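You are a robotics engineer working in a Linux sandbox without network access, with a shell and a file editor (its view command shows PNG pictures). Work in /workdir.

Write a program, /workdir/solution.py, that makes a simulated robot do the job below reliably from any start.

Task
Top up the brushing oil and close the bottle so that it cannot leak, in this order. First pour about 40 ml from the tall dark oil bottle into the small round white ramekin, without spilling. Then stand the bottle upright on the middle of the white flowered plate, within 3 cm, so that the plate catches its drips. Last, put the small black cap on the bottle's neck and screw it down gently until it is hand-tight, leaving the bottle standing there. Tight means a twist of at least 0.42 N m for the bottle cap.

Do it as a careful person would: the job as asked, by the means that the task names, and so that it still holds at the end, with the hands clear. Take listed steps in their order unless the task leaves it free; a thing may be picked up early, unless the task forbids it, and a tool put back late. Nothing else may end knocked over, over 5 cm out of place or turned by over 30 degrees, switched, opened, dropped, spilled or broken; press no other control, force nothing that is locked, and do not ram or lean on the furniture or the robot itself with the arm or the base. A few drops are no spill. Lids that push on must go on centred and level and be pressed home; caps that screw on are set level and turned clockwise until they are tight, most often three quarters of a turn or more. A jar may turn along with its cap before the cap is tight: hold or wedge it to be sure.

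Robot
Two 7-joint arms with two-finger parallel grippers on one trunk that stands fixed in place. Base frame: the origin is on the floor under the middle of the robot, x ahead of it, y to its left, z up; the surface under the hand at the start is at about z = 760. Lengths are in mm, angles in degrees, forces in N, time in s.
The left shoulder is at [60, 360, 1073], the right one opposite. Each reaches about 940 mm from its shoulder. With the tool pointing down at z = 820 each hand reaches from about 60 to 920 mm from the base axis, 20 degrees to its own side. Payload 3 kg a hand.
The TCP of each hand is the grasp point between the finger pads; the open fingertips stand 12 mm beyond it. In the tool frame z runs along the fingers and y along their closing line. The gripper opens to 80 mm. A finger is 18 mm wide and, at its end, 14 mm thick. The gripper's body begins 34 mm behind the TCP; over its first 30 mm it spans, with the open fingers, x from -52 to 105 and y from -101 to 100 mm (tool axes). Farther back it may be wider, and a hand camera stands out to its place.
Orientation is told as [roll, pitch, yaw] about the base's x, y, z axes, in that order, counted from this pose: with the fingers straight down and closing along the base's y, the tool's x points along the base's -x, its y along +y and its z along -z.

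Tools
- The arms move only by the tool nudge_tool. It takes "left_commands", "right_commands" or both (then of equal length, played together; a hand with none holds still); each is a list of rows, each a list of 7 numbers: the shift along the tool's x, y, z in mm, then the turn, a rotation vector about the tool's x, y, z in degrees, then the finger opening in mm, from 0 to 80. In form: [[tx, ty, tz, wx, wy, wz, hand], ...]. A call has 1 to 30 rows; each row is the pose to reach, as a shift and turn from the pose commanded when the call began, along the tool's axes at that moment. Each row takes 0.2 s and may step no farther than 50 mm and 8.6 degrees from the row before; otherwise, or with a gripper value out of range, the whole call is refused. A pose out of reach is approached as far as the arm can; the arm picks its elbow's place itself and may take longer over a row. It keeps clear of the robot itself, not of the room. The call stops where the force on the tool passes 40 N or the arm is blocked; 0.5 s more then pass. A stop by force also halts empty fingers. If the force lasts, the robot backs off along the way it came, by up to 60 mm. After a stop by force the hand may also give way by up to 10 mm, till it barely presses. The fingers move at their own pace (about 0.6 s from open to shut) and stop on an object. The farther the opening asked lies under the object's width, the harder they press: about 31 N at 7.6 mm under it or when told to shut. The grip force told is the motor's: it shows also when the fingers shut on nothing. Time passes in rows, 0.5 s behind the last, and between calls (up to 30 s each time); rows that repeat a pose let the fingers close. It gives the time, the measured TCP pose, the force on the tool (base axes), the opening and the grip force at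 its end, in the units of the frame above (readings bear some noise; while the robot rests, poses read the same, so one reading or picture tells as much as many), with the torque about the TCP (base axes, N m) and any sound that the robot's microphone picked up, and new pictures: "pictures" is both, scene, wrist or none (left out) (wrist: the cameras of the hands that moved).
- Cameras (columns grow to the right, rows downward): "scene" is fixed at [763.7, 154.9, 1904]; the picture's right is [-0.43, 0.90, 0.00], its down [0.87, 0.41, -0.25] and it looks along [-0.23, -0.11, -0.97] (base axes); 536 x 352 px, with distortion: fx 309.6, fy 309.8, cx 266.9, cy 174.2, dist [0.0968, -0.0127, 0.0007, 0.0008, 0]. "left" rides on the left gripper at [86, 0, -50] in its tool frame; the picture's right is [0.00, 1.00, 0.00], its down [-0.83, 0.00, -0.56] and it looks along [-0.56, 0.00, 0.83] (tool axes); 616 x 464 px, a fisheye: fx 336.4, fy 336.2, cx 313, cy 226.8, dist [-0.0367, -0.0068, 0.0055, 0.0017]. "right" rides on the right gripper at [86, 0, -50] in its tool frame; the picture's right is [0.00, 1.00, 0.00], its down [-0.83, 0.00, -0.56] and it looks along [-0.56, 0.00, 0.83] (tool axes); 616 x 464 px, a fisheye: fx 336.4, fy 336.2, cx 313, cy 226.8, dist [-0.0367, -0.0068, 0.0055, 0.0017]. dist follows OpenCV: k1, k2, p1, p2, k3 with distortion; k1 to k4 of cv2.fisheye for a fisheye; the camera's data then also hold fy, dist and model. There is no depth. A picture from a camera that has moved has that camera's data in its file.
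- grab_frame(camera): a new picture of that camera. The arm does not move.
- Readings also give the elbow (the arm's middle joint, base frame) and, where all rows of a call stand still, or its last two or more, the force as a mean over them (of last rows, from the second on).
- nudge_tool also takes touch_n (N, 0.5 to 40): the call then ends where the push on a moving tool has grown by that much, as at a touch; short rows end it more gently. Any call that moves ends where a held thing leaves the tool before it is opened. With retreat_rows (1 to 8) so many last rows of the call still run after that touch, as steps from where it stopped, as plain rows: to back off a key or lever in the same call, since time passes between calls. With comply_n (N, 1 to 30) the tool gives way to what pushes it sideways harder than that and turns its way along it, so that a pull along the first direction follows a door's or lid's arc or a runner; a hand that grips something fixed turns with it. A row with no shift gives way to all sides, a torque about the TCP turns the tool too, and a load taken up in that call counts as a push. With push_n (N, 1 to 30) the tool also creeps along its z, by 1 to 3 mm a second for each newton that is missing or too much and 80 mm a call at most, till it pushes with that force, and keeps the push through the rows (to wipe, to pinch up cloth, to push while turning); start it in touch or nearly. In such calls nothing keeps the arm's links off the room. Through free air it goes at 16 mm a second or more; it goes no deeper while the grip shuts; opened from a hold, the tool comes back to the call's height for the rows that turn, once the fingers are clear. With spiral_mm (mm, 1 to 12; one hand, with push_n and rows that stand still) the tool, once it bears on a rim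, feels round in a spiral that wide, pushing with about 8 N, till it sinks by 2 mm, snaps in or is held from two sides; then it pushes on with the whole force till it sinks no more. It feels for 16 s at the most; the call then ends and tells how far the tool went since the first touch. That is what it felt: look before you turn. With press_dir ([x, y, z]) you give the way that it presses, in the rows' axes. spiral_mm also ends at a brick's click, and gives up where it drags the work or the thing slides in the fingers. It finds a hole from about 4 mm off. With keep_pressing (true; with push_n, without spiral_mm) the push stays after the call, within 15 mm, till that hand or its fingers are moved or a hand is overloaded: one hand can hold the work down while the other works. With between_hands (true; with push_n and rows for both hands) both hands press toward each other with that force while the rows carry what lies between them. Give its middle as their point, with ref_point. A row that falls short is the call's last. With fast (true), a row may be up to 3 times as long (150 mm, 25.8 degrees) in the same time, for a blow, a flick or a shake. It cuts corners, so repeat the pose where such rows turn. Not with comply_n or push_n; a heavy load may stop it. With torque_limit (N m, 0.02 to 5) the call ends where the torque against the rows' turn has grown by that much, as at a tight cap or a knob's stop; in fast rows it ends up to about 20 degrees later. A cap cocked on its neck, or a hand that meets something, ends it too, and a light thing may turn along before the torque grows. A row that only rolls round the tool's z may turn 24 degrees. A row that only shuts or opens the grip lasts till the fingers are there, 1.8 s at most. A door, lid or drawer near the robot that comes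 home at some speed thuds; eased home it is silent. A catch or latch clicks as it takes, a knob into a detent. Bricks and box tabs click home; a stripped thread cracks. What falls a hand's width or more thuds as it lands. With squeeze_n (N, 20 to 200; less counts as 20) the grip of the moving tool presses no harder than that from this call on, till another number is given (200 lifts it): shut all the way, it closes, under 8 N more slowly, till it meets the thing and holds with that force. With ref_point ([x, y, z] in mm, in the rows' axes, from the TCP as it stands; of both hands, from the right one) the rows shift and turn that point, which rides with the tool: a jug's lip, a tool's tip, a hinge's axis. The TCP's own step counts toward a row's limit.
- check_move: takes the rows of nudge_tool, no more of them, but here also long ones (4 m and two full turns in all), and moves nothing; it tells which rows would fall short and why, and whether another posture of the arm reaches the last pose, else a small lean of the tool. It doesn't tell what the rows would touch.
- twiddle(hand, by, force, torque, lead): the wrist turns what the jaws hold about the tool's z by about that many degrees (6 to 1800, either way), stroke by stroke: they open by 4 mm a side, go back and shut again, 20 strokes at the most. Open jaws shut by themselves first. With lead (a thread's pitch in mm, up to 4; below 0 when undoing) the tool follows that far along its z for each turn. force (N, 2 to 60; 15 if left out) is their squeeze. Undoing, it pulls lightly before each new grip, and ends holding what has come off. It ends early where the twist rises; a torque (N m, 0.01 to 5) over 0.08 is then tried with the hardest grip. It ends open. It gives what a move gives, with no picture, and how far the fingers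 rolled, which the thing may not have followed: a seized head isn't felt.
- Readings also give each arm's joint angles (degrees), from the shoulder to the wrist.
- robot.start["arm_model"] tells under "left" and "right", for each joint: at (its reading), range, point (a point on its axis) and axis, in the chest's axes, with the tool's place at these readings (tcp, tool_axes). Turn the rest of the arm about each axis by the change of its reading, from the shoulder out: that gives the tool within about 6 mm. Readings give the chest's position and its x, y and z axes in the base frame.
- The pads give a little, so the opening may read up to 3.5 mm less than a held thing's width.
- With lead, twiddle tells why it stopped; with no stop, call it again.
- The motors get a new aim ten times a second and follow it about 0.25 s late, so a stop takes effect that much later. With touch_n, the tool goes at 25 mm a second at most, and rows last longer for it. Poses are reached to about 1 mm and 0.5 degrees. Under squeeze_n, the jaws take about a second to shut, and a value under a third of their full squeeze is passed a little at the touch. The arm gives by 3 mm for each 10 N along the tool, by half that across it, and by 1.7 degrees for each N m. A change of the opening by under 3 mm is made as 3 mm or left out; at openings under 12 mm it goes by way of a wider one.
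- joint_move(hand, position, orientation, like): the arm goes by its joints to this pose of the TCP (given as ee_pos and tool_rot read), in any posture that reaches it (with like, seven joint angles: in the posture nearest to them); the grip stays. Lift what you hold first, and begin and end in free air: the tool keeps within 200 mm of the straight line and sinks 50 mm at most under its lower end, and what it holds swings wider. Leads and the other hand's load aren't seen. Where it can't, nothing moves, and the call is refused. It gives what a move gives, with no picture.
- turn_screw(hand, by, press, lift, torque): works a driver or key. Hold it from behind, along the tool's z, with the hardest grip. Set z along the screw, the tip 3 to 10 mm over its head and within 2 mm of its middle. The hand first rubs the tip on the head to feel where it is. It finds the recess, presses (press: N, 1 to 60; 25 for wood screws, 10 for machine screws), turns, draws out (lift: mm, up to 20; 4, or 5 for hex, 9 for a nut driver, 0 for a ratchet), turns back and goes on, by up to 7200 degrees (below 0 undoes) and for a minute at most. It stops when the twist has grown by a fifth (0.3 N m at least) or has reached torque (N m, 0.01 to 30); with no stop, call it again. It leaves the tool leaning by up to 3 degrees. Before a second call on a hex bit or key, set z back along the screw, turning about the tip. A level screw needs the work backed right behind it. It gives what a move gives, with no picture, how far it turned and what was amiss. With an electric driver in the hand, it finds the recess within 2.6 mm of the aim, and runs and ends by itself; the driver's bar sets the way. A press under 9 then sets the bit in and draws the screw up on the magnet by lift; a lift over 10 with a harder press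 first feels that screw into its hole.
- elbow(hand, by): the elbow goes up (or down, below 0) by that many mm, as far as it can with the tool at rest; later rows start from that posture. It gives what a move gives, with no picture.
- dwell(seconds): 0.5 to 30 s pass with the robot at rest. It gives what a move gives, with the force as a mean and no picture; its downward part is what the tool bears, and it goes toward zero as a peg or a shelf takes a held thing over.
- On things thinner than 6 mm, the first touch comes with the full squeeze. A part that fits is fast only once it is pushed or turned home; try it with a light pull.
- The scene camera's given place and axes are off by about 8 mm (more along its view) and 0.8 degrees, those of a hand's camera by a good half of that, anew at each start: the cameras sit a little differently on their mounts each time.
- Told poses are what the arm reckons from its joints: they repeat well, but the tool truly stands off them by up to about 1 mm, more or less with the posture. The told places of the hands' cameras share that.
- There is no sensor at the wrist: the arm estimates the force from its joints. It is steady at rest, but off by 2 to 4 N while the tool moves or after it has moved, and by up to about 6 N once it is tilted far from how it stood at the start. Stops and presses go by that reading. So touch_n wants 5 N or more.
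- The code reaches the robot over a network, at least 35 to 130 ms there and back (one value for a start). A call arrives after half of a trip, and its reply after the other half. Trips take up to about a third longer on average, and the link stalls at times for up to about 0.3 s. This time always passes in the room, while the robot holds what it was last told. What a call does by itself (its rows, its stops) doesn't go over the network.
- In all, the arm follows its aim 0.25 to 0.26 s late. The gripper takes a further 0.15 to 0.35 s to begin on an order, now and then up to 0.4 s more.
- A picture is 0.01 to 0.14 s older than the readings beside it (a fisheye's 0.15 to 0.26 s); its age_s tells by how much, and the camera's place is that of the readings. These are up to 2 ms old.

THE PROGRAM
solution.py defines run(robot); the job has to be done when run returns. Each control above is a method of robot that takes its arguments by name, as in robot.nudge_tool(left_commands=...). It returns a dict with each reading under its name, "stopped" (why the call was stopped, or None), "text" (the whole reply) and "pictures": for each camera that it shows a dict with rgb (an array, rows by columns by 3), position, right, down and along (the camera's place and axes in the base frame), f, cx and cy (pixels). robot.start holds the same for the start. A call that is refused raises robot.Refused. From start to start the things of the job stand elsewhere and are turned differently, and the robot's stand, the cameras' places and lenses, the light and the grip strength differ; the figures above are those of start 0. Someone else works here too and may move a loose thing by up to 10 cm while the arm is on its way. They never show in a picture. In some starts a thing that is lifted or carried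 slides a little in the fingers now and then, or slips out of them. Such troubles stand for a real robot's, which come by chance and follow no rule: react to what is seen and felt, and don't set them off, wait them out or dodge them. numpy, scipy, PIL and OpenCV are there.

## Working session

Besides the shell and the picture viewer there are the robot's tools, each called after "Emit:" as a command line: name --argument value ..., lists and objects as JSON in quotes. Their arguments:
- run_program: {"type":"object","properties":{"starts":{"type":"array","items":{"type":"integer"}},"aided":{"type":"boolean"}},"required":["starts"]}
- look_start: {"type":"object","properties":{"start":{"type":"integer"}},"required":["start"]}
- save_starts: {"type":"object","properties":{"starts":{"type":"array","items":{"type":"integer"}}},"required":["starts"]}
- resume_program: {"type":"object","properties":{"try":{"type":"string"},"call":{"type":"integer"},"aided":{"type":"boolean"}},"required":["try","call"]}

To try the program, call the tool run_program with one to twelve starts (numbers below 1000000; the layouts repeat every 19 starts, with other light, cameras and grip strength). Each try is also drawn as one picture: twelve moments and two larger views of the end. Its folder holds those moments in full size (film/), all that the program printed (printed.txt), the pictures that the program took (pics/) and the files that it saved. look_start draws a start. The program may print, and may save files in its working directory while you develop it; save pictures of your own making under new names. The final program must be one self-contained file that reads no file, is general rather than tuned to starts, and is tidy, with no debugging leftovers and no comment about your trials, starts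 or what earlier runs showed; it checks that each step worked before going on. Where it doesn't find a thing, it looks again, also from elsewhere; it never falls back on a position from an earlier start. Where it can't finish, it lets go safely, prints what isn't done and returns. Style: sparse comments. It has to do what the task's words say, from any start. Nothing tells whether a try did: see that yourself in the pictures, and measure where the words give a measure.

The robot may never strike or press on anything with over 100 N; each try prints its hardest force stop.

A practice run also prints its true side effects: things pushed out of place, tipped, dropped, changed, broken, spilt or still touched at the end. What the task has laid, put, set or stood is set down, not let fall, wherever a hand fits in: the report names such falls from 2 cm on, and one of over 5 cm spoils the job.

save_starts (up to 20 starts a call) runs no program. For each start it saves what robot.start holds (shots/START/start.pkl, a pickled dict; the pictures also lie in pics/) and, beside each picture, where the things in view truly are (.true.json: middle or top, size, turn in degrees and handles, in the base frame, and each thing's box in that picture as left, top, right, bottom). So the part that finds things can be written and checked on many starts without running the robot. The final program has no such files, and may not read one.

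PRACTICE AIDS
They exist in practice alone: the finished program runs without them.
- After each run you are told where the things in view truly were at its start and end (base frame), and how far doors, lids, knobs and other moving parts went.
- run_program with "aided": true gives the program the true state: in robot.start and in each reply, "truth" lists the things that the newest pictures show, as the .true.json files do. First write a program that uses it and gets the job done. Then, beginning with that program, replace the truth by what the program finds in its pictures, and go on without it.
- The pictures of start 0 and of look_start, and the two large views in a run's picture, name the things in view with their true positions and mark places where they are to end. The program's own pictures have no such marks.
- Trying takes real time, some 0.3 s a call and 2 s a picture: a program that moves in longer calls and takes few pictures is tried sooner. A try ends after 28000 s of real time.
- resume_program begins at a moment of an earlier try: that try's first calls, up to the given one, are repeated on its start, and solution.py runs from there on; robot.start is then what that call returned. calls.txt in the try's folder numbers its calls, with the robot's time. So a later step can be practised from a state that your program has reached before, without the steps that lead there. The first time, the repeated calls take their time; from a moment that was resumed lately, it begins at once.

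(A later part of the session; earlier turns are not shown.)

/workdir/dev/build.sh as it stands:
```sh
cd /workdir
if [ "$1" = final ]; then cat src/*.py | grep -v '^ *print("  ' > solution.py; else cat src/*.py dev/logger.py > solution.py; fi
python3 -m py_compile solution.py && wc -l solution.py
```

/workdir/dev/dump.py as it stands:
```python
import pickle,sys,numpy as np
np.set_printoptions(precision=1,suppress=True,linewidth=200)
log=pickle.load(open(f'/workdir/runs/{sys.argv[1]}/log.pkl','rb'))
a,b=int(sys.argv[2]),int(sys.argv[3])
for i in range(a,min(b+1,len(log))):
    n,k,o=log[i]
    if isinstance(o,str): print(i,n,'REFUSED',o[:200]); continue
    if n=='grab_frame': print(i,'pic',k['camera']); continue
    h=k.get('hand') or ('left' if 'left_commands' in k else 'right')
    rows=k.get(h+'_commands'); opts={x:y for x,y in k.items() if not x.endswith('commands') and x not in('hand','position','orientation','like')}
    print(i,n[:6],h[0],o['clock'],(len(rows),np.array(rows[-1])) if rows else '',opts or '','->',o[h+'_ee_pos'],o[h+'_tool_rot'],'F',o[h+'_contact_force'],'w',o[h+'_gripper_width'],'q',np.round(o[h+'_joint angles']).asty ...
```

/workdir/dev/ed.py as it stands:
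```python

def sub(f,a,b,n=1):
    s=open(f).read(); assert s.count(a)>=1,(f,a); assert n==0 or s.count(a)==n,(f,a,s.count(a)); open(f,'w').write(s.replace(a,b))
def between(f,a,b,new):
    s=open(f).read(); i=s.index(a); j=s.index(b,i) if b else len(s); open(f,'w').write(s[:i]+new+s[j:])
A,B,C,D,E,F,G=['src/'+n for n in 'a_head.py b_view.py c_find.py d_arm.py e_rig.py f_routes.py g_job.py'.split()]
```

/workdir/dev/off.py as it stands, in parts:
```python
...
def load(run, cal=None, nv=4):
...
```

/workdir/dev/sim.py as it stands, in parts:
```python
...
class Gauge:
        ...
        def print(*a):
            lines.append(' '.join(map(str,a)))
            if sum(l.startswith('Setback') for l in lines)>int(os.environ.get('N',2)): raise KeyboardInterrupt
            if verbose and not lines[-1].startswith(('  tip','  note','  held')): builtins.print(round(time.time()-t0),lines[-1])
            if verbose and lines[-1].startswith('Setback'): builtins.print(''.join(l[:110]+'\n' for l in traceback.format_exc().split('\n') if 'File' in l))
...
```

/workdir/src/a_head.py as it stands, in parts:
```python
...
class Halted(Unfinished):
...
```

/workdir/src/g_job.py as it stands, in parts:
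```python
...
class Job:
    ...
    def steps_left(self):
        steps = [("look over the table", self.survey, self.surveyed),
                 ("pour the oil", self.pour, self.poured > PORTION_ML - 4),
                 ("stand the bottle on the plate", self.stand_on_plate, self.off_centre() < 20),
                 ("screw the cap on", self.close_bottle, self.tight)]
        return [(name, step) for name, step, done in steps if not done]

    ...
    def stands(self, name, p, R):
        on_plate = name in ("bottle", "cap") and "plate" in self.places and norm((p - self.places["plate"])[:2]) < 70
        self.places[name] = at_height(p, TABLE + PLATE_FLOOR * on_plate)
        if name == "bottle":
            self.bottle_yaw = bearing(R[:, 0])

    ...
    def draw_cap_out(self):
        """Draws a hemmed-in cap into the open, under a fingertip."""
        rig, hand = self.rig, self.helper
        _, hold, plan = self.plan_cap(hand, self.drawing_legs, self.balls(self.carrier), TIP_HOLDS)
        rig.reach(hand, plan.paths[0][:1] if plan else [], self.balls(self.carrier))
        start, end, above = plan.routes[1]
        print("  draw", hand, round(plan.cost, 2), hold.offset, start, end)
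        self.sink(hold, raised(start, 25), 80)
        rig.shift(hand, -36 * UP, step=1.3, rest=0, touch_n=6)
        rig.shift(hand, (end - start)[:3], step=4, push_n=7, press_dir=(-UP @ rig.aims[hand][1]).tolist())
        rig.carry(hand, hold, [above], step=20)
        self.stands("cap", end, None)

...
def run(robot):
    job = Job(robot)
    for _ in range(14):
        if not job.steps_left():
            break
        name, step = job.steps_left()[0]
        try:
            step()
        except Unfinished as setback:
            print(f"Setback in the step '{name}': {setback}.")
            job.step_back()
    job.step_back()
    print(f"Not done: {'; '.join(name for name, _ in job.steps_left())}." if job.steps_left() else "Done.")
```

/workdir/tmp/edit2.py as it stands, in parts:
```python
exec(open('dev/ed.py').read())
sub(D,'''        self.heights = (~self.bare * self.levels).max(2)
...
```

```bash
cd /workdir && cat src/e_rig.py src/f_routes.py
```

```text
# ---------------------------------------------------------------- planning and moving

class Hold:
    """How a tool sits on a thing. A thing's state is its place and its (azimuth, tilt, spin)."""

    def __init__(self, offset, R, shape=NO_BALLS, fingers=FINGER_BALLS):
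        self.offset, self.R, self.shape, self.fingers = np.array(offset, float), R, shape, fingers
        self.balls = np.r_[fingers, np.c_[(shape[:, :3] - offset) @ R, shape[:, 3]]]

    def tool(self, states):
        states = np.asarray(states, float)
        R = Rotation.from_euler("ZYZ", states[..., 3:], degrees=True).as_matrix()
        return states[..., :3] + R @ self.offset, R @ self.R

    def thing(self, p, R):
        return p - R @ self.R.T @ self.offset, R @ self.R.T

    def state(self, p, R):
        place, axes = self.thing(p, R)
        if axes[2, 2] > 0.996:
            return np.r_[place, bearing(axes[:, 0]), 0, 0]
        return np.r_[place, Rotation.from_matrix(axes).as_euler("ZYZ", degrees=True)]

    def refitted(self, p, R, place, axes):
        """The same hold, with the tool at (p, R) and the thing at (place, axes)."""
        return Hold((p - place) @ axes, axes.T @ R, self.shape, self.fingers)


# A leg's routes(state) lists (waypoint states, price), each with the same number of waypoints.
# Its judge(path) adds a price for the joints that the arm goes through.
Leg = namedtuple("Leg", "routes hold skip others judge", defaults=((), NO_BALLS, lambda path: 0.0))
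Plan = namedtuple("Plan", "cost joints state routes paths")
HOPELESS = 1000.0


class Rig:
    def __init__(self, robot):
        self.robot, self.now, self.clutter = robot, robot.start, None
        self.arms = {hand: Arm(robot.start, hand) for hand in HANDS}
        self.aims = {hand: self.pose(hand) for hand in HANDS}
        self.openings = dict.fromkeys(HANDS, 80.0)
        self.random = np.random.default_rng(0)
        self.mounts = {hand: np.zeros(6) for hand in HANDS}
        self.first_views = {hand: self.look(hand) for hand in HANDS}
        columns = [(*arm.shoulder[:2], arm.shoulder[2] + z, 92) for arm in self.arms.values() for z in (-300, -200, -100, 0)]
        self.body = np.array(columns + [(-90, 0, z, 70) for z in range(800, 1600, 100)])

    def pose(self, hand):
        return tool_pose(self.now, hand)

    def joints(self, hand):
        return np.array(self.now[f"{hand}_joint angles"], float)

    def width(self, hand):
        return self.now[f"{hand}_gripper_width"]

    def force(self, hand):
        return np.array(self.now[f"{hand}_contact_force"], float)

    def balls(self, hand, carried=FINGER_BALLS):
        return self.arms[hand].balls(self.joints(hand), carried)[0]

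    def look(self, hand):
        picture = self.robot.grab_frame(camera=hand)["pictures"][hand]
        return View(hand, picture, self.mounts[hand], self.now, self.balls(OTHER[hand]))

    def strain(self, hand, q, carried=FINGER_BALLS, others=NO_BALLS, skip=()):
        """Near 0 for a posture with room all round, 1 or more where it touches something or a joint's end."""
        balls = self.arms[hand].balls(q, carried)
        gaps = [self.clutter.gap(balls, skip), gap_between(balls[:, 5:], self.body),
                gap_between(balls, others) - 8, 2 * self.arms[hand].margin(q) - 2]
        return np.exp(-np.maximum(gaps, -80) / 12).sum(0) + np.maximum(1 - gaps[0] / 5, 0)

    def follow(self, hand, q, routes, leg):
        """Predicts the joints along many routes at once, and rates each route."""
        steps = np.diff(routes, axis=1)
        counts = np.maximum(norm(steps[..., :3]) / 50, norm(steps[..., 3:]) / 15).max(0).astype(int) + 1
        path, worst, total = [q], np.zeros(len(q)), np.zeros(len(q))
        for i, count in enumerate(counts):
            for share in np.arange(1, count + 1) / count:
                live, q = np.flatnonzero(worst < 1.6), q.copy()
                if len(live):
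                    q[live], error = self.arms[hand].solve(q[live], *leg.hold.tool(routes[live, i] + share * steps[live, i]))
                    strain = self.strain(hand, q[live], leg.hold.balls, leg.others, leg.skip) + (error / 4) ** 2
                    worst[live] = np.maximum(worst[live], strain)
                    total[live] += strain / counts.sum() + 2e-5 * norm(q[live] - path[-1][live]) ** 2
                path.append(q)
        return np.where(worst < 1.6, worst + total, HOPELESS), np.stack(path, 1)

    def plan(self, hand, starts, legs, keep=8):
        """The best chain of routes from any of the starts (price, joints, state), or None."""
        plans = [Plan(price, q, state, (), ()) for price, q, state in starts]
        for leg in legs:
            options = [(plan, np.array(route), price) for plan in plans for route, price in leg.routes(plan.state)]
            if not options:
                return None
            costs, paths = self.follow(hand, np.array([o[0].joints for o in options]), np.array([o[1] for o in options]), leg)
            costs += [plan.cost + price for plan, _, price in options]
            order = np.argsort(costs)
            distinct = order[np.sort(np.unique(np.round(paths[order, -1] / 10), axis=0, return_index=True)[1])]
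            plans = []
            for i in distinct[:6 * keep]:
                if costs[i] < (plans[-1].cost if len(plans) == keep else HOPELESS):
                    (before, route, _), path = options[i], paths[i]
                    plans.append(Plan(costs[i] + leg.judge(path), path[-1], route[-1], (*before.routes, route), (*before.paths, path)))
                    plans = sorted((plan for plan in plans if plan.cost < HOPELESS), key=lambda plan: plan.cost)[:keep]
        return plans[0] if plans else None

    def starts(self, hand, states, hold, tries):
        q, which = self.arms[hand].postures(*hold.tool(states), self.joints(hand), tries)
        return list(zip(0.0005 * norm(q - self.joints(hand)), q, np.array(states)[which]))

    def way_to(self, hand, goal, others):
        """Joint waypoints through free air, or None. Two sets of random postures lead out from the two ends."""
        arm, now, rng = self.arms[hand], self.joints(hand), self.random
        limit = max(0.6, self.strain(hand, np.array([now, goal]), others=others).max() ** 0.4 + 0.02)

        def rate(a, b):
            strains = np.array([self.strain(hand, a + k * (b - a), others=others) for k in np.linspace(0.06, 1, 16)]) ** 0.4
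            return norm(b - a) * (0.2 + strains.mean(0) + strains.max(0)) / 100 + HOPELESS * (strains.max(0) > limit)

        if rate(now, goal[None])[0] < 0.004 * norm(goal - now):
            return [goal]
        vias, costs = [], []
        for end in (now, goal):
            shares = rng.uniform(0, 1, (3, 150, 1))
            q = end + shares[0] ** 2 * (arm.at - end) + shares[1] * ((now + goal) / 2 - end)
            q = np.clip(q + 45 * shares[2] * rng.normal(0, 1, q.shape), arm.low, arm.high)
            cost = rate(end, q)
            free = np.argsort(cost)[:max((cost < HOPELESS).sum(), 1)]
            chosen = rng.choice(free, 400)
            vias.append(q[chosen])
            costs.append(cost[chosen])
        costs = sum(costs) + rate(*vias)
        return [vias[0][np.argmin(costs)], vias[1][np.argmin(costs)], goal] if costs.min() < HOPELESS else None

    def travel(self, hand, way):
        """Goes by the joints, in pieces short enough to keep to the planned way."""
        for goal in way:
            first = self.joints(hand)
            count = int(np.ceil(abs(goal - first).max() / 35))
            for q in np.linspace(first, goal, count + 1)[1:]:
                p, R = (x[0] for x in self.arms[hand].forward(q)[:2])
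                with warnings.catch_warnings():
                    warnings.simplefilter("ignore")
                    angles = Rotation.from_matrix(R @ downward().T).as_euler("xyz", degrees=True)
                stopped = self.call("joint_move", hand, position=p.tolist(), orientation=angles.tolist(), like=q.tolist())
                if stopped:
                    raise Halted(f"the {hand} arm was stopped: {stopped}")

    def reach(self, hand, goals, others):
        """Takes an open hand to the first of the postures to which a free way is found."""
        for goal in np.repeat(goals, 2, axis=0):
            if way := self.openings[hand] and self.way_to(hand, goal, others):
                return self.travel(hand, way)
        raise Unfinished(f"the {hand} arm found no free way")

    def call(self, control, hand, **arguments):
        self.order(control, hand=hand, **arguments)
        self.aims[hand] = self.pose(hand)
        return self.now["stopped"]

    def order(self, control, **arguments):
        try:
            self.now = getattr(self.robot, control)(**arguments)
        except self.robot.Refused as refusal:
            raise Halted(f"a move was refused: {refusal}") from None

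    def glide(self, hand, poses, step=30.0, swing=6.0, rest=2, opening=None, **options):
        """Goes in straight lines through the poses. With options, it tells why it stopped early."""
        if opening is not None:
            self.openings[hand] = float(opening)
        (p0, R0), queue, length = self.aims[hand], [], 0.0
        for p, R in poses:
            rotvec = to_rotvec(R0.T @ R)
            count = int(max(norm(p - p0) / step, norm(rotvec) / swing)) + 1
            queue += [(p0 + k * (p - p0), R0 @ from_rotvec(k * rotvec)) for k in np.arange(1, count + 1) / count]
            p0, R0, length = p, R, length + norm(p - p0)
        queue += queue[-1:] * rest
        for first in range(0, len(queue), 30):
            p0, R0 = self.aims[hand]
            part = queue[first:first + 30]
            rows = [np.r_[(p - p0) @ R0, to_rotvec(R0.T @ R), self.openings[hand]].tolist() for p, R in part]
            self.order("nudge_tool", **{f"{hand}_commands": rows}, **options)
            self.aims[hand] = part[-1]
            short = norm(self.pose(hand)[0] - part[-1][0]) > 8 and "push_n" not in options
            if stopped := self.now["stopped"] or short and "it fell short":
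                break
        if stopped or length > 100 or "push_n" in options:
            self.aims[hand] = self.pose(hand)
        if stopped and not options:
            raise Halted(f"the {hand} arm was stopped: {stopped}")
        return stopped

    def shift(self, hand, by, **options):
        p, R = self.aims[hand]
        return self.glide(hand, [(p + by, R)], **options)

    def grip(self, hand, opening):
        self.shift(hand, 0.0, opening=opening, rest=3)

    def carry(self, hand, hold, route, **options):
        states = [route[0]]
        for a, b in zip(route, route[1:]):
            states.extend(np.linspace(a, b, int(norm((b - a)[3:]) / 11) + 2)[1:])
        return self.glide(hand, zip(*hold.tool(states)), **options)

    def rate_postures(self, hand, q, others):
        strain = self.strain(hand, q, others=others) ** 0.4
        return 1.5 * strain + 0.0005 * norm(q - self.joints(hand)) + HOPELESS * (strain > 0.7)

    def settle(self, hand, q, costs, standing_in_way):
        costs = costs + self.rate_postures(hand, q, standing_in_way)
        self.reach(hand, [q[i] for i in np.argsort(costs)[:8] if costs[i] < HOPELESS], standing_in_way)

    def park(self, hand, standing_in_way, coming=NO_BALLS):
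        swings = np.array([(-out, -back, 0, 0, 0, 0, 0) for out in range(0, 70, 15) for back in (0, 15, 30)])
        q = self.arms[hand].at + swings
        self.settle(hand, q, norm(swings) / 500 + self.rate_postures(hand, q, coming), standing_in_way)


class Lookouts:
    """Postures from which a hand's camera looks at some points, from all round."""

    def __init__(self, rig, hand, points, zeniths, distances):
        self.rig, self.hand, self.points = rig, hand, points
        choices = np.array(list(itertools.product(range(0, 360, 20), 180 - np.array(zeniths), range(0, 360, 45), distances)))
        sights = Rotation.from_euler("ZYZ", choices[:, :3], degrees=True).as_matrix()
        eyes, cameras = points.mean(0) - choices[:, 3:] * sights[..., 2], sights @ turn("x", -10)
        R = cameras @ LENS_AXES.T
        usable = np.flatnonzero(R[:, 2, 2] < -0.2)
        q, which = rig.arms[hand].postures((eyes - R @ LENS)[usable], R[usable], rig.joints(hand), 4)
        free = rig.rate_postures(hand, q, NO_BALLS) < HOPELESS
        which = usable[which[free]]
        self.q, self.eyes, self.azimuths = q[free], eyes[which], choices[which, 0]
        self.framed = rig.first_views[hand].shows((points - self.eyes[:, None]) @ cameras[which])
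        self.prices = (choices[which, 3] - min(distances)) / 500

    def costs(self, swept, liking):
        """With the other arm going through the swept balls and ending in the last of them."""
        hidden = blocked(self.eyes, self.points, np.r_[swept[-1], self.rig.clutter.tall_things()], spare=60)
        prices = self.prices + liking(self.azimuths) + 4 * (hidden | ~self.framed).mean(1)
        return prices + self.rig.rate_postures(self.hand, self.q, swept.reshape(-1, 4))

    def shun(self, eye):
        self.prices += 3 * (unit(self.eyes - self.points.mean(0)) @ unit(eye - self.points.mean(0)) > 0.9)


# ---------------------------------------------------------------- holds and routes

# The bottle's state is that of its middle, the cap's that of its foot.
MIDDLE = BOTTLE_HEIGHT / 2
BOTTLE_BALLS = np.array([(0, 0, z - MIDDLE, 36 if z < 230 else 17) for z in (25, 70, 115, 160, 205, 258, 292)])
KNUCKLE_BALLS = np.array([(0, y, -26, 12) for y in (-44, 44)], float)
BOTTLE_LIFT, OVER_CAP, OVER_NECK, SEAT_DEPTH = 125.0, 200.0, 360.0, 10.0
CAP_LEANS = np.array([0, 10, -10, 18, -18, 26, -24, 34, 40, 46])
MEETING = np.array([520.0, 0.0, TABLE + 440])
POUR_TILTS, SAFE_TILT = np.array([66.0, 74.0, 82.0, 90.0, 98.0]), 48.0
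FIRST_TURN = 100.0
WAY_OUT = ((0, 45), (15, 80), (80, 130))


def at_bottle(height, lean=6.0, shape=NO_BALLS):
    return Hold((-4, 0, height - MIDDLE), turn("y", lean) @ sideways(0), shape)


def at_cap(lean):
    return Hold((0, 0, 15 + abs(lean) / 12), downward(0, lean), fingers=KNUCKLE_BALLS)


def on_cap(lean, side):
    """One tip of the wide open fingers stands on the cap."""
    R, tip = downward(0, lean), (-5 * np.sign(lean), 47 * side, 12)
    return Hold(CAP_HEIGHT * UP - R @ tip, R, fingers=KNUCKLE_BALLS * (1, 1.3, 1, 1))


CAP_HOLDS = [(at_cap(lean), abs(lean) / 100) for lean in CAP_LEANS]
TIP_HOLDS = [(on_cap(lean, side), abs(lean) / 100) for lean in (-24, -12, 12, 26) for side in (-1, 1)]
# A low grip is near the balance point. The steadying one is as high as leaves room for the cap.
CARRY_HOLDS = [(at_bottle(134), 0.0), (at_bottle(147), 0.7)]
STEADY = at_bottle(188, 0)


def upright(p, heading):
    return np.r_[p, heading, 0, 0]


def raised(state, by, back=0.0):
    return state + np.r_[by * UP - back * toward(state[3]), 0, 0, 0]


def turned(state, by):
    return state + np.array([0, 0, 0, by, 0, 0])


def no_legs(*_):
    return []


def single(*moves):
    """One route only: moves (up, back) from where it begins."""
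    return lambda state: [([state] + [raised(state, *move) for move in moves], 0.0)]


def approach(state):
    """From above the bottle's top, down beside it, and in."""
    return [raised(state, up, back) for up, back in ((240, 130), *WAY_OUT[::-1], (0, 0))]


def pour_states(clutter, azimuth, spin):
    """The mouth stays just short of the ramekin's middle, as low as the bottle's body allows."""
    axes = Rotation.from_euler("ZY", [(azimuth, tilt) for tilt in POUR_TILTS], degrees=True).apply(UP)
    mouths = clutter.places["ramekin"] - 9 * toward(azimuth) + (RIM_HEIGHT + np.arange(40, 260, 4.0))[:, None] * UP
    middles = mouths[:, None] - MIDDLE * axes
    balls = middles[:, :, None] + BOTTLE_BALLS[:, 2:3] * axes[:, None]
    radii = np.broadcast_to(BOTTLE_BALLS[:, 3:], (*balls.shape[:-1], 1))
    lowest = np.argmax(clutter.gap(np.concatenate([balls, radii], -1), ["bottle"]) > 18, axis=0)
    return np.array([np.r_[middles[k, i], azimuth, POUR_TILTS[i], spin] for i, k in enumerate(lowest)])


def above_ramekin(pour):
    return np.r_[at_height(pour[0], max(pour[0, 2], TABLE + BOTTLE_LIFT + 130)), pour[0, 3], SAFE_TILT, pour[0, 5]]


def crossings(state, goal):
    """Ways over the dishes to a goal, as (halfway state, whole turns added to the goal, price)."""
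    for turns in range(-720, 721, 360):
        if abs((goal - state)[[3, 5]].sum() + turns) < 215:
            for tilt, up in ((SAFE_TILT / 2, 10), (SAFE_TILT - 5, 10), (SAFE_TILT / 2, 150)):
                halfway = raised((state + turned(goal, turns)) / 2, up)
                halfway[4] = tilt
                yield halfway, turns, up / 1000


def to_ramekin(clutter):
    pours = [pour_states(clutter, azimuth, spin) for azimuth in range(-180, 180, 20) for spin in (-40, 0, 40)]

    def routes(state):
        for pour in pours:
            high = (pour[-2, 2] - TABLE - RIM_HEIGHT - 40) / 40
            for halfway, turns, price in crossings(state, above_ramekin(pour)):
                yield [state, halfway, *turned([above_ramekin(pour), *pour], turns)], price + high + abs(pour[0, 5]) / 400
    return routes


def tilt_back(clutter):
    def routes(state):
        pour = pour_states(clutter, state[3], state[5])
        yield [*pour[::-1], above_ramekin(pour)], 0.0
    return routes


def bottle_over(foot):
    def routes(state):
        for heading in range(-180, 180, 15):
            goal = upright(foot + (MIDDLE + BOTTLE_LIFT) * UP, heading)
            for halfway, turns, price in crossings(state, goal):
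                yield [state, halfway, turned(goal, turns)], price
    return routes


def standing_legs(foot, hold):
    empty = Hold(hold.offset, hold.R)
    return [Leg(bottle_over(foot), hold, ["bottle"]), Leg(single((-BOTTLE_LIFT, 0)), empty, ["bottle"]),
            Leg(single(*WAY_OUT), empty, ["bottle"])]


def cap_ways(state, spot, heights, tip=0.0):
    """Straight up, across at one of the heights over the table while turning, and straight down."""
    for change, height in itertools.product(range(-180, 181, 20), heights):
        goal = np.r_[spot, state[3] + state[5] + change, tip, 0]
        yield ([state, raised(state, TABLE + height - state[2]), raised(goal, TABLE + height - goal[2]), goal],
               abs(change) / 800 + (height - heights[0]) / 800)


def cap_onto(spot):
    return lambda state: cap_ways(state, spot, [OVER_NECK])


def cap_drawn(clutter):
    """Along the table to where there is more room, and up."""
    def routes(state):
        for end in ring(state[:3], 70, range(0, 360, 30)):
            low = np.c_[np.linspace(state[:3], end, 4)[1:] + 25 * UP, [CAP_RADIUS] * 3]
            if clutter.gap(low[None], ["cap"])[0] > 0:
                room = clutter.gap(np.r_[end + 110 * UP, 0][None, None], ["cap"])[0]
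                yield [state, *(upright(end + up * UP, state[3]) for up in (0, OVER_CAP))], norm(end - MEETING) / 200 - room / 50
    return routes


def cap_held_out(hand):
    """Up, and on to between the arms, with its lower end toward the other hand."""
    def routes(state):
        for aside, change in itertools.product((75, 90, 105), range(-180, 181, 30)):
            azimuth = aside if hand == "left" else -aside
            first = np.r_[state[:3], azimuth, 0, state[3] - azimuth]
            yield [first, raised(first, OVER_NECK), np.r_[MEETING, azimuth, 90, first[5] + change]], abs(change) / 800
    return routes


def first_turn(state):
    for back in range(-120, 241, 20):
        yield [state, turned(state, back), turned(state, back - FIRST_TURN)], abs(back) / 2000


def from_aside(heading, best):
    """A price on a camera's azimuth that is least where it lies that many degrees to either side of the heading."""
    return lambda azimuths: ((abs(wrap(azimuths - heading)) - best) / 75) ** 2
```

```bash
cd /workdir && cat src/a_head.py src/d_arm.py
```

```text
"""Pour 40 ml of oil into the ramekin, stand the bottle on the plate and screw its cap on.

One hand carries and holds the bottle. The other watches it, reads the oil level and works the cap.
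Lengths are in mm and angles in degrees, in the base frame unless a name says otherwise.
"""
import itertools
import warnings
from collections import namedtuple
from contextlib import suppress

import cv2
import numpy as np
from scipy import ndimage
from scipy.optimize import least_squares
from scipy.spatial.distance import cdist
from scipy.spatial.transform import Rotation

HANDS = ("left", "right")
OTHER = {"left": "right", "right": "left"}
UP = np.array([0.0, 0.0, 1.0])
NO_BALLS = np.zeros((0, 4))
TABLE = 760.0
AREA = ((100.0, 1100.0), (-750.0, 550.0))


class Unfinished(Exception):
    pass


class Halted(Unfinished):
    pass


# ---------------------------------------------------------------- geometry

def turn(axis, degrees):
    return Rotation.from_euler(axis, degrees, degrees=True).as_matrix()


def from_rotvec(degrees):
    return Rotation.from_rotvec(np.asarray(degrees, float), degrees=True).as_matrix()


def to_rotvec(R):
    return Rotation.from_matrix(R).as_rotvec(degrees=True)


def norm(v):
    return np.linalg.norm(v, axis=-1)


def unit(v):
    return v / np.maximum(norm(v), 1e-9)[..., None]


def bearing(v):
    return float(np.degrees(np.arctan2(v[1], v[0])))


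def toward(degrees):
    return turn("z", degrees)[:, 0]


def wrap(degrees, period=360.0):
    return (degrees + period / 2) % period - period / 2


def at_height(p, z):
    return np.array([p[0], p[1], z], float)


def downward(yaw=0.0, pitch=0.0):
    return turn("z", yaw) @ turn("y", pitch) @ np.diag([-1.0, 1.0, -1.0])


def sideways(heading):
    """Fingers level and pointing along the heading, camera on top."""
    return turn("z", heading) @ np.array([[0.0, 0.0, 1.0], [0.0, -1.0, 0.0], [1.0, 0.0, 0.0]])


def tool_pose(readings, hand):
    R = Rotation.from_euler("xyz", readings[f"{hand}_tool_rot"], degrees=True).as_matrix() @ downward()
    return np.array(readings[f"{hand}_ee_pos"], float), R


def ring(centre, radius, angles):
    a = np.radians(angles)
    return np.asarray(centre, float) + radius * np.stack([np.cos(a), np.sin(a), 0 * a], -1)


def grid(step, z, area=AREA):
    x, y = np.meshgrid(np.arange(*area[0], step), np.arange(*area[1], step), indexing="ij")
    return np.stack([x, y, np.full_like(x, z)], -1)


def around(p, reach):
    return (p[0] - reach, p[0] + reach), (p[1] - reach, p[1] + reach)


def blocked(eyes, points, balls, spare=0.0):
    """Which points are hidden from each eye by balls (x, y, z, radius), other than balls close before them."""
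    sights, centres = points - eyes[..., None, :], balls[:, :3] - eyes[..., None, :]
    along = unit(sights) @ np.swapaxes(centres, -1, -2)
    before = (along > 0) & (along < norm(sights)[..., None] - spare)
    return (before & (norm(centres)[..., None, :] ** 2 - along ** 2 < balls[:, 3] ** 2)).any(-1)


# ---------------------------------------------------------------- arms and free space

# Wrist, gripper body, the box on its back, and the camera on its stalk.
HAND_BALLS = np.array([(0, 0, z, 47) for z in (-245, -200, -155, -115)] + [(0, y, -112, 28) for y in (-64, 64)]
                      + [(0, y, -66, 35) for y in (-72, -36, 0, 36, 72)] + [(0, y, -52, 22) for y in (-84, 84)]
                      + [(-40, -7, -56, 20), (-40, 7, -56, 20), (-36, 0, -70, 24)]
                      + [(55, 0, -80, 18), (96, 0, -63, 28)], float)
FINGER_BALLS = np.array([(0, side * y, z, 15) for side in (-1, 1) for y, z in ((46, 0), (56, -24))], float)


class Arm:
    """Kinematics for many postures at once. Like the robot, solve() takes the least joint motion."""

    def __init__(self, start, hand):
        model = start["arm_model"][hand]
        chest, axes = np.array(start["chest position"]), np.array(start["chest axes"])
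        self.at = np.array(model["at"])
        self.low, self.high = np.array(model["range"]).T
        self.points = np.array(model["point"]) @ axes + chest
        self.axes = unit(np.array(model["axis"]) @ axes)
        self.tcp = np.array(model["tcp"]) @ axes + chest
        self.R = Rotation.from_matrix((np.array(model["tool_axes"]) @ axes).T).as_matrix()
        self.skew = np.cross(np.eye(3), self.axes[:, None])
        self.shoulder, self.mirror = self.points[0], -1 if hand == "left" else 1

    def forward(self, q):
        angles = np.radians(np.atleast_2d(q) - self.at)[..., None, None]
        R, t = np.tile(np.eye(3), (len(angles), 1, 1)), 0.0
        points, axes = np.empty((2, len(angles), 7, 3))
        for i, K in enumerate(self.skew):
            points[:, i], axes[:, i] = R @ self.points[i] + t, R @ self.axes[i]
            R = R @ (np.eye(3) + np.sin(angles[:, i]) * K + (1 - np.cos(angles[:, i])) * (K @ K))
            t = points[:, i] - R @ self.points[i]
        return R @ self.tcp + t, R @ self.R, points, axes

    def solve(self, q, p, R, steps=3):
        q = np.atleast_2d(q).astype(float)
        for step in range(steps + 1):
            now_p, now_R, points, axes = self.forward(q)
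            error = np.c_[p - now_p, 300 * Rotation.from_matrix(R @ now_R.transpose(0, 2, 1)).as_rotvec()]
            if step == steps:
                return q, norm(error)
            J = np.concatenate([np.cross(axes, now_p[:, None] - points), 300 * axes], 2)
            move = (J @ np.linalg.solve(J.transpose(0, 2, 1) @ J + 100 * np.eye(6), error[..., None]))[..., 0]
            move *= 0.4 / np.maximum(abs(move).max(1, keepdims=True), 0.4)
            q = np.clip(q + np.degrees(move), self.low, self.high)

    def postures(self, p, R, now, tries):
        """Distinct ways to reach the poses with the shoulder forward, and which pose each one reaches."""
        low, high = self.low.copy(), self.high.copy()
        low[:3], high[:3] = (-90, -30, -80), (90, 80, 80)
        seeds = np.random.default_rng(0).uniform(low, high, (len(p), tries, 7))
        seeds[:, :2] = now, self.at
        which = np.repeat(np.arange(len(p)), tries)
        q, error = self.solve(seeds.reshape(-1, 7), p[which], R[which], 35)
        good = (error < 1) & (abs(q[:, 0]) < 125) & (abs(q[:, 2]) < 125)
        q, which = q[good], which[good]
        distinct = np.unique(np.c_[which, np.round(q / 12)], axis=0, return_index=True)[1]
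        return q[distinct], which[distinct]

    def margin(self, q):
        """Degrees left before a joint's end, a straight elbow or a wrist folded onto the forearm."""
        return np.min([np.minimum(q - self.low, self.high - q).min(1), q[:, 3] - 30, 160 - q[:, 5]], axis=0)

    def balls(self, q, carried=FINGER_BALLS):
        """Balls (x, y, z, radius) that cover the arm, the hand and what it carries."""
        p, R, points, axes = self.forward(q)
        elbow, wrist = points[:, 3], points[:, 4]
        fore = axes[:, 4] * np.sign((axes[:, 4] * (wrist - elbow)).sum(1, keepdims=True))
        links = [(points[:, 2] + k * (points[:, 1] - points[:, 2]), 68) for k in (0.2, 0.5)]
        links += [(elbow + k * axes[:, 3], 62) for k in (-50, 50)]
        links += [(wrist - back * fore + self.mirror * aside * axes[:, 5], radius) for back, aside, radius in
                  ((330, 0, 62), (260, 0, 62), (200, 20, 62), (140, 75, 45), (80, 85, 45), (0, 72, 62), (0, 0, 52))]
        on_tool = np.r_[HAND_BALLS, carried]
        centres = np.concatenate([np.stack([c for c, _ in links], 1), p[:, None] + on_tool[:, :3] @ R.transpose(0, 2, 1)], 1)
        radii = np.r_[[r for _, r in links], on_tool[:, 3]]
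        return np.dstack([centres, np.broadcast_to(radii, centres.shape[:2])])


def gap_between(balls, others):
    gaps = (cdist(balls[..., :3].reshape(-1, 3), others[:, :3]) - others[:, 3]).min(1, initial=999.0)
    return (gaps.reshape(balls.shape[:2]) - balls[..., 3]).min(1)


class Clutter:
    """What stands on the table: posts (radius, height) for the things found, and for all else
    a height map carved out of what the views show as bare wood."""

    POSTS = {"bottle": [(36, 238), (16, 311)], "ramekin": [(45, 46)], "plate": [(95, 18)], "cap": [(17, 18)],
             "mill": [(28, 160), (17, 170), (7, 180)]}
    SPACING = np.array([10.0, 10.0, 5.0])
    DISH_HEIGHT, UNSEEN_HEIGHT = 90.0, 350.0

    def __init__(self, views, places):
        self.places, self.views = places, []
        cells = grid(self.SPACING[0], TABLE)
        self.corner, self.levels = cells[0, 0], np.arange(10, self.DISH_HEIGHT + 1, 10)
        self.voxels = cells[:, :, None] + self.levels[:, None] * UP
        self.bare = np.zeros(self.voxels.shape[:3], bool)
        for name, p in places.items():
            self.bare[norm(cells[..., :2] - p[:2]) < self.POSTS[name][0][0] + 14] = True
        self.carve(views)

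    def carve(self, views):
        self.views += views
        for view in views:
            red, green, blue = cv2.blur(view.rgb, (3, 3)).transpose(2, 0, 1)
            wood = (green < 0.72 * red) & (blue < 0.62 * red) & (red > 45)
            hue = cv2.blur((green - blue) / np.maximum(red - blue, 20), (5, 5))
            wood &= hue > 0.55 * np.median(np.r_[hue[wood], 0.3])
            values, clear = view.look_up(cv2.erode(wood.astype(np.float32), np.ones((5, 5))), self.voxels)
            self.bare |= clear & (values > 0.6)
        filled = ~self.bare
        for level in range(1, len(self.levels)):
            filled[..., level] &= ndimage.binary_dilation(filled[..., level - 1], iterations=3)
        self.heights = (filled * self.levels).max(2)
        self.heights[:, 0] = self.UNSEEN_HEIGHT
        free = np.arange(0, 500, self.SPACING[2]) > self.heights[..., None]
        self.distance = ndimage.distance_transform_edt(free, sampling=self.SPACING)

    def gap(self, balls, skip=()):
        index = np.moveaxis((balls[..., :3] - self.corner) / self.SPACING, -1, 0)
        distance = ndimage.map_coordinates(self.distance, index, order=1, mode="nearest")
        for name, p in self.places.items():
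            if name not in skip:
                aside = norm(balls[..., :2] - p[:2])
                for radius, height in self.POSTS[name]:
                    above = balls[..., 2] - TABLE - height
                    distance = np.minimum(distance, np.hypot(np.maximum(aside - radius, 0), np.maximum(above, 0)))
        return (distance - balls[..., 3]).min(-1)

    def bare_spots(self, centre):
        """Spots round a centre that some view showed as even wood, and where nothing stands now."""
        spots = np.concatenate([ring(centre, radius, range(0, 360, 15)) for radius in (210, 250)])
        discs = spots[:, None] + np.concatenate([ring((0, 0, 0), radius, range(0, 360, 15)) for radius in range(6, 50, 7)])
        seen = [view.look_up(cv2.GaussianBlur(view.rgb[..., 1], (0, 0), 1.5), discs) for view in self.views]
        even = np.any([clear.all(1) & (np.ptp(np.log(green + 30), axis=1) < 0.2) for green, clear in seen], axis=0)
        return spots[even & (self.gap(np.c_[spots + 80 * UP, np.full(len(spots), 77)][:, None], ["cap"]) > 0)]

    def tall_things(self):
        return np.array([(*(p + z * UP), radius) for name, p in self.places.items() for radius, height in self.POSTS[name]
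                         for z in range(30, height - radius, 25)]).reshape(-1, 4)
```

```bash
cd /workdir && export OMP_NUM_THREADS=1 OPENBLAS_NUM_THREADS=1 && python3 - <<'E'
exec(open('dev/ed.py').read())
sub(G,'self.stands("cap", end, None)','self.places["cap"] = end[:3]')
E
sh dev/build.sh; cat dev/e32.py; cat dev/short.sh; cat dev/logger.py; (MILL=1 DROP=ok timeout 500 python3 dev/sim.py 0 3 5 > tmp/s_m1.txt 2>&1 &) ; MILL=1 DROP=ok timeout 500 python3 dev/sim.py 0 8 11 > tmp/s_m2.txt 2>&1; sleep 5; sh dev/short.sh tmp/s_m1.txt; sh dev/short.sh tmp/s_m2.txt
```

```text
1866 solution.py
_init = Job.__init__
def _new(s, robot):
    _init(s, robot); s.poured = 40.0
Job.__init__ = _new
cat "$@" | sed -E "s/ calls [0-9]+ pics [0-9]+//; s/ gauge 1.00 z[0-9]+ d[0-9]+ a-?[0-9]+//; s/'screw the cap on': the cap slipped from the fingers\.//; s/ +/ /g; s/\. ?\]/]/g; s/gaps //"


import pickle as _pickle, time as _time, traceback as _tb
np.set_printoptions(precision=1, suppress=True, linewidth=200)
class _Proxy:
    def __init__(s, r): s._r, s.start, s.Refused, s.log = r, r.start, r.Refused, [('start', {}, dict(r.start))]
    def __getattr__(s, name):
        def call(**kw):
            try: out = getattr(s._r, name)(**kw)
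            except s.Refused as e:
                s.log.append((name, kw, str(e))); raise
            s.log.append((name, kw, dict(out))); return out
        return call
_run = run
def run(robot):
    import builtins
    p = _Proxy(robot); lines = []; t0 = _time.time()
    def _print(*a):
        line = ' '.join(map(str, a)); lines.append(f"[{len(p.log)-1}] {line}")
        if not line.startswith('  '): builtins.print(line)
    globals()['print'] = _print
    try: _run(p)
    except Exception: builtins.print(_tb.format_exc()[-900:])
    finally:
        _pickle.dump(p.log, open('log.pkl', 'wb')); open('debug.txt', 'w').write('\n'.join(lines) + '\n')
        builtins.print('real', round(_time.time() - t0))
0 3 75s [ 8. 29] rrr h44 dropped [710. 96] drawn Done.
0 5 54s [ 7. 18] lrl h55 dropped [703. 149] drawn Done.
0 8 54s [10. 26] lrr h44 dropped [803. 142] drawn Done.
0 11 104s [16. 40] rcr h44 dropped [809. 118] 'screw the cap on': the cap is out of reach. GAVE UP
```

```bash
cd /workdir && ls runs | tail -15 && sed -n 225,250p runs/026_start117/calls.txt | cut -c1-200
```

```text
025_start109
025_start110
025_start111
026_start100
026_start106
026_start111
026_start112
026_start113
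026_start114
026_start115
026_start116
026_start117
026_start118
026_start119
026_start120
225 292.6 s nudge_tool
226 294.3 s joint_move
227 296.1 s joint_move
228 297.9 s joint_move
229 299.3 s joint_move
230 300.7 s joint_move
231 302.2 s joint_move
232 303.3 s joint_move
233 304.1 s joint_move
234 304.9 s joint_move
235 307.0 s joint_move
236 308.7 s joint_move
237 308.8 s grab_frame
238 311.1 s joint_move
239 311.2 s grab_frame
240 319.8 s joint_move
241 323.7 s joint_move
242 325.2 s joint_move
243 326.3 s joint_move
244 326.4 s grab_frame
245 329.0 s nudge_tool
246 329.1 s grab_frame
247 330.5 s nudge_tool
248 332.5 s nudge_tool
249 334.2 s joint_move
250 335.8 s joint_move
```

```bash
cd /workdir && grep -n -E "^\[(2[0-4][0-9])\]" runs/026_start117/debug.txt | cut -c1-200; python3 dev/dump.py 026_start117 222 240 | cut -c1-220; cat dev/e32.py >> solution.py
```

```text
129:[201]   note bottle (array([ 308.8, -146. ]), 0.69, 306)
130:[204]   note bottle (array([ 308.4, -146. ]), 0.68, 271)
131:[207]   note bottle (array([ 308.4, -145.9]), 0.72, 245)
132:[209]   note bottle (array([ 305.3, -145.4]), 0.96, 187)
133:[211]   note plate (array([ 302.4, -148.9]), 0.89, 55)
134:[214]   cap plan right 1.45 [ 0.   0.  16.5] [752.2  30.2 960.   80.    0.    0. ] [ 308.4 -145.4 1061.    40.     0.     0. ] [0. 0. 1.]
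135:[215]   hollow -0.0 257
136:[215]   note cap (array([750.6,  32. ]), 1.0, 68)
137:[217]   hollow 0.01 159
138:[217]   note cap (array([750.6,  31.3]), 1.0, 67)
139:[219]   hollow -0.0 119
140:[219]   note cap (array([750.5,  30.9]), 1.0, 69)
141:[222] Setback in the step 'screw the cap on': the cap slipped from the fingers.
142:[237]   hollow -0.01 272
143:[237]   note cap (array([699.4,  93.4]), 0.99, 66)
144:[239]   hollow -0.04 258
145:[239]   note cap (array([698.4,  92.9]), 0.98, 64)
146:[239]   steady option left -89.9 0.2 3.6 4.42
147:[243]   cap plan right 4.36 [ 0.  0. 17.] [698.4  92.9 960.   80.    0.    0. ] [505.2 -94.5 760.   80.    0.    0. ] [0. 0. 1.]
148:[244]   hollow -0.0 249
149:[244]   note cap (array([700.7,  95.9]), 0.97, 64)
150:[246]   hollow 0.01 152
151:[246]   note cap (array([700.5,  94.9]), 0.87, 59)
152:[247] Setback in the step 'screw the cap on': the right arm was stopped: stopped in row 4 (right hand): the force on the tool passed its limit at 51 N (the readings are from after the stop); the c
222 nudge_ r 286.1 (30, array([ 126.9,  404.8, -419.8,   -6.2,   -0. ,  -19. ,    0. ]))  -> [751.3, 30.9, 988.3] [-0.5, -18.1, 80.0] F [0.4, -1.6, 0.0] w 0.0 q [ 17  46  15  68   4  56 -55] stopped in row 9 (right hand)
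223 nudge_ r 287.9 (4, array([ 0.,  0.,  0.,  0.,  0.,  0., 54.]))  -> [751.2, 30.9, 988.3] [-0.3, -18.0, 80.0] F [2.6, -0.2, 1.3] w 53.8 q [ 17  46  15  68   4  57 -55] 
224 nudge_ l 289.6 (4, array([ 0.,  0.,  0.,  0.,  0.,  0., 80.]))  -> [308.3, -141.9, 953.1] [-166.5, 90.0, -76.4] F [2.9, -0.7, -1.1] w 80.0 q [-28  68  78 136 130  28 -30] 
225 nudge_ l 292.6 (12, array([  80.,   -0., -130.,    0.,    0.,    0.,   80.]))  -> [307.9, -11.5, 1032.8] [-175.7, 90.0, -85.6] F [1.7, -0.6, -0.8] w 80.0 q [-60  73  98 154 122  13 -17] 
226 joint_ r 294.3   -> [670.3, -124.9, 1137.5] [2.6, -6.8, 42.3] F [2.1, -1.4, -2.0] w 53.8 q [ 14  14   6  92   4  69 -23] 
227 joint_ r 296.1   -> [515.0, -275.6, 1213.3] [0.0, 0.1, 0.0] F [0.9, 0.2, -0.4] w 53.8 q [  5 -18   5 117   1  81   9] 
228 joint_ l 297.9   -> [508.8, -30.3, 1009.3] [-88.5, 66.4, 5.2] F [0.5, -0.9, 0.3] w 80.0 q [-46  52  80 131  92  32  -4] 
229 joint_ l 299.3   -> [523.1, -23.6, 994.0] [-62.5, 39.0, 5.2] F [1.5, -0.5, -1.4] w 80.0 q [-29  28  60 123  67  48   3] 
230 joint_ l 300.7   -> [530.1, 19.4, 1086.5] [-35.9, 14.7, -1.9] F [0.5, -2.5, -0.1] w 80.0 q [-13   5  40 116  40  63  10] 
231 joint_ l 302.2   -> [492.3, 107.9, 1281.7] [-9.6, -7.7, -4.4] F [1.7, -0.9, 1.6] w 80.0 q [  2 -18  21 109  13  78  16] 
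232 joint_ l 303.3   -> [493.2, 166.3, 1244.9] [-0.1, 0.2, -0.2] F [-0.1, -1.0, 1.9] w 80.0 q [ 13 -15   9 109   3  86  22] 
233 joint_ r 304.1   -> [515.1, -275.6, 1213.3] [-0.1, 0.2, 0.1] F [1.3, -0.3, 0.1] w 53.8 q [  5 -18   5 116   1  81   9] 
234 joint_ l 304.9   -> [493.5, 166.2, 1244.9] [-0.1, 0.2, -0.2] F [-0.1, -1.0, 1.7] w 80.0 q [ 13 -15   9 109   3  86  22] 
235 joint_ r 307.0   -> [650.2, -153.3, 1099.0] [11.6, -1.7, 3.8] F [2.3, -1.4, -1.2] w 53.8 q [  9  10   8 103  11  63   8] 
236 joint_ r 308.7   -> [724.9, -44.9, 930.0] [23.8, -1.8, -0.3] F [1.9, -1.0, 1.1] w 53.8 q [12 38 12 90 20 44  8] 
237 pic right
238 joint_ r 311.1   -> [698.4, -24.5, 907.7] [37.5, 19.4, -15.4] F [2.3, -0.1, -0.8] w 53.8 q [ 5 41 20 92 39 48 14] 
239 pic right
240 joint_ l 319.8   -> [531.9, 407.9, 1245.3] [-0.1, -0.1, 30.2] F [1.0, -1.8, 0.8] w 80.0 q [-15 -15   8 110   2  86  23] 
```

Emit:
resume_program --try "026_start117" --call 234

```text
start 117: the program ran to its end; ended at 529 s after 107 calls; force stops 0; side effects: none; picture: runs/027_start117/film.png
truly, at the start (base frame, mm): olive oil bottle middle [761.0, -32.0, 913.0], turned 8.0 degrees; oil dish middle [228.0, -378.0, 783.0], turned 108.0 degrees; plate top [304.0, -152.0, 765.0], turned -9.0 degrees; mozzarella piece middle [571.0, -363.0, 801.0], turned -56.0 degrees; mozzarella piece middle [532.0, -344.0, 794.0], turned -80.0 degrees; square bowl middle [584.0, -335.0, 804.0], turned -90.0 degrees; mozzarella piece middle [564.0, -392.0, 805.0], turned -89.0 degrees; mozzarella piece middle [534.0, -369.0, 795.0], turned -87.0 degrees; mozzarella piece middle [549.0, -314.0, 790.0], turned -100.0 degrees; mozzarella piece middle [553.0, -342.0, 791.0], turned -92.0 degrees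; mozzarella piece middle [588.0, -398.0, 798.0], turned -91.0 degrees; mozzarella piece middle [610.0, -370.0, 795.0], turned -106.0 degrees; mozzarella piece middle [578.0, -363.0, 786.0], turned -84.0 degrees; mozzarella piece middle [563.0, -335.0, 778.0], turned -104.0 degrees; mozzarella piece middle [547.0, -385.0, 784.0], turned -98.0 degrees; mozzarella piece middle [620.0, -343.0, 787.0], turned -174.0 degrees
truly, at the end (base frame, mm): olive oil bottle middle [308.0, -148.0, 918.0], turned -179.0 degrees; oil dish middle [228.0, -378.0, 783.0], turned 108.0 degrees; bottle cap middle [308.0, -148.0, 1066.0], turned -107.0 degrees; mozzarella piece middle [571.0, -363.0, 801.0], turned -56.0 degrees; mozzarella piece middle [532.0, -344.0, 794.0], turned -80.0 degrees; square bowl middle [584.0, -335.0, 804.0], turned -90.0 degrees; mozzarella piece middle [564.0, -392.0, 805.0], turned -89.0 degrees; mozzarella piece middle [534.0, -369.0, 795.0], turned -87.0 degrees; mozzarella piece middle [549.0, -314.0, 790.0], turned -100.0 degrees; mozzarella piece middle [553.0, -342.0, 791.0], turned -92.0 degrees; mozzarella piece middle [588.0, -398.0, 798.0], turned -91.0 degrees; mozzarella piece middle [610.0, -370.0, 795.0], turned -106.0 degrees; mozzarella piece middle [578.0, -363.0, 786.0], turned -84.0 degrees; mozzarella piece middle [563.0, -335.0, 778.0], turned -104.0 degrees; mozzarella piece middle [547.0, -385.0, 784.0], turned -98.0 degrees; mozzarella piece middle [620.0, -343.0, 787.0], turned -174.0 degrees
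The cap is tight at 0.60 N m after 330 degrees.
The bottle stands 5 mm from the plate's middle.
Done.
real 255
```

```bash
cd /workdir && cut -c1-220 runs/027_start117/debug.txt | grep -v hollow
```

```text
[14]   note bottle (array([ 311.2, -147.3,   -1.6]), 0.58, 524)
[14]   note plate (array([ 309.6, -150.5]), 0.72, 287)
[14]   note ramekin None
[14]   note bottle (array([ 308.9, -147.3,    1.4]), 0.72, 644)
[14]   note plate (array([ 306.6, -150.8]), 0.87, 345)
[14]   note ramekin (array([ 232.3, -377.3]), 0.6, 110)
[14]   note bottle (array([ 308.1, -147.5,    1.2]), 0.75, 687)
[14]   note plate (array([ 305.3, -151.3]), 0.87, 342)
[14]   note ramekin (array([ 230.6, -377.7]), 0.6, 109)
[14]   note cap (array([699.7,  95. ]), 0.89, 285)
[14]   note mill (array([719.8, 141.5]), 0.77, 657)
[14]   free cap 1000.0
[23]   note cap (array([701.7,  93.6]), 1.0, 66)
[27]   draw left 1.24 [  0.8 -47.   31. ] [701.7  93.6 760.  -80.    0.    0. ] [666.7  33.  760.  -80.    0.    0. ]
[35]   note cap (array([669.1,  34.4]), 1.0, 63)
[35]   steady option left -88.77467084810979 0.21 0.67 1.42
[37]   grasp left 188.0 [ 308.1 -147.5  918.   -88.8    0.     0. ] 0.21
[50]   note bottle (array([ 306.8, -147.5]), 0.7, 275)
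[53]   note bottle (array([ 308.3, -147.8]), 0.71, 311)
[56]   note bottle (array([ 308.4, -147.8]), 0.7, 279)
[59]   note bottle (array([ 308.3, -147.3]), 0.67, 228)
[61]   note bottle (array([ 301.1, -146.8]), 0.96, 191)
[63]   note plate (array([ 298.1, -149.9]), 0.89, 56)
[67]   cap plan right 1.2 [ 0.  0. 15.] [669.1  34.4 960.   90.    0.    0. ] [ 308.7 -146.6 1061.    50.     0.     0. ] [0. 0. 1.]
[68]   note cap (array([668. ,  38.6]), 1.0, 64)
[70]   note cap (array([667.8,  38.8]), 1.0, 65)
[72]   note cap (array([667.8,  38.6]), 1.0, 68)
[79]   seat 10.600114231294583 0.10038838516288706 [1.2 0.3 2.2] [-1.   1.3  0.1]
[80]   plan 2 1 0.62 [ 308.7 -146.6 1061.    50.     0.     0. ]
[83]   first None 99.899431285098 [-0.6 -4.5  6.3]
[84]   twiddle the twist at the wrist rose to the torque asked for 329.899431285098 [ 306.9 -147.6 1071.6]
[85] The cap is tight at 0.60 N m after 330 degrees.
[97]   note bottle (array([ 302., -146.]), 0.87, 177)
[97] The bottle stands 5 mm from the plate's middle.
[107] Done.
```

```bash
cd /workdir && python3 - <<'E'
import pickle,glob,re,collections
c=collections.Counter()
for f in ['runs/026_start117/log.pkl','runs/026_start106/log.pkl']:
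    for name,kw,out in pickle.load(open(f,'rb')):
        if isinstance(out,dict) and out.get('stopped'):
            c[re.sub(r'[0-9.]+','N',out['stopped'])]+=1
for k,v in c.items(): print(v,k)
E
```

```text
6 stopped in row N (right hand): the force on the tool changed by as much as was asked; the commanded pose now lies on the row's line, as far along as the tool got
1 stopped in row N (right hand): the held thing left the tool; the commanded pose is now the measured one
10 stopped in row N (right hand): the force on the tool passed its limit at N N (the readings are from after the stop); the commanded pose is now the measured one
1 stopped in row N (left hand): the held thing left the tool; the commanded pose is now the measured one
1 stopped in row N (left hand): the force on the tool changed by as much as was asked; the commanded pose now lies on the row's line, as far along as the tool got
1 stopped in row N (right hand): it sank and bears again, or is held from two sides; the commanded pose is now the measured one
1 the twist at the wrist rose to the torque asked for
```

```bash
cd /workdir && export OMP_NUM_THREADS=1 OPENBLAS_NUM_THREADS=1 && python3 - <<'E'
exec(open('dev/ed.py').read())
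sub(E,'self.robot, self.now, self.clutter = robot, robot.start, None','self.robot, self.now, self.clutter, self.knocks = robot, robot.start, None, 0')
sub(E,'''            raise Halted(f"a move was refused: {refusal}") from None
''','''            raise Halted(f"a move was refused: {refusal}") from None
        self.knocks += "passed its limit" in (self.now["stopped"] or "")
''')
sub(G,'        if not job.steps_left():\n','        if not job.steps_left() or job.rig.knocks > 3:\n')
E
sh dev/build.sh; cp -r src bak/src_1115
```

```text
1867 solution.py
```

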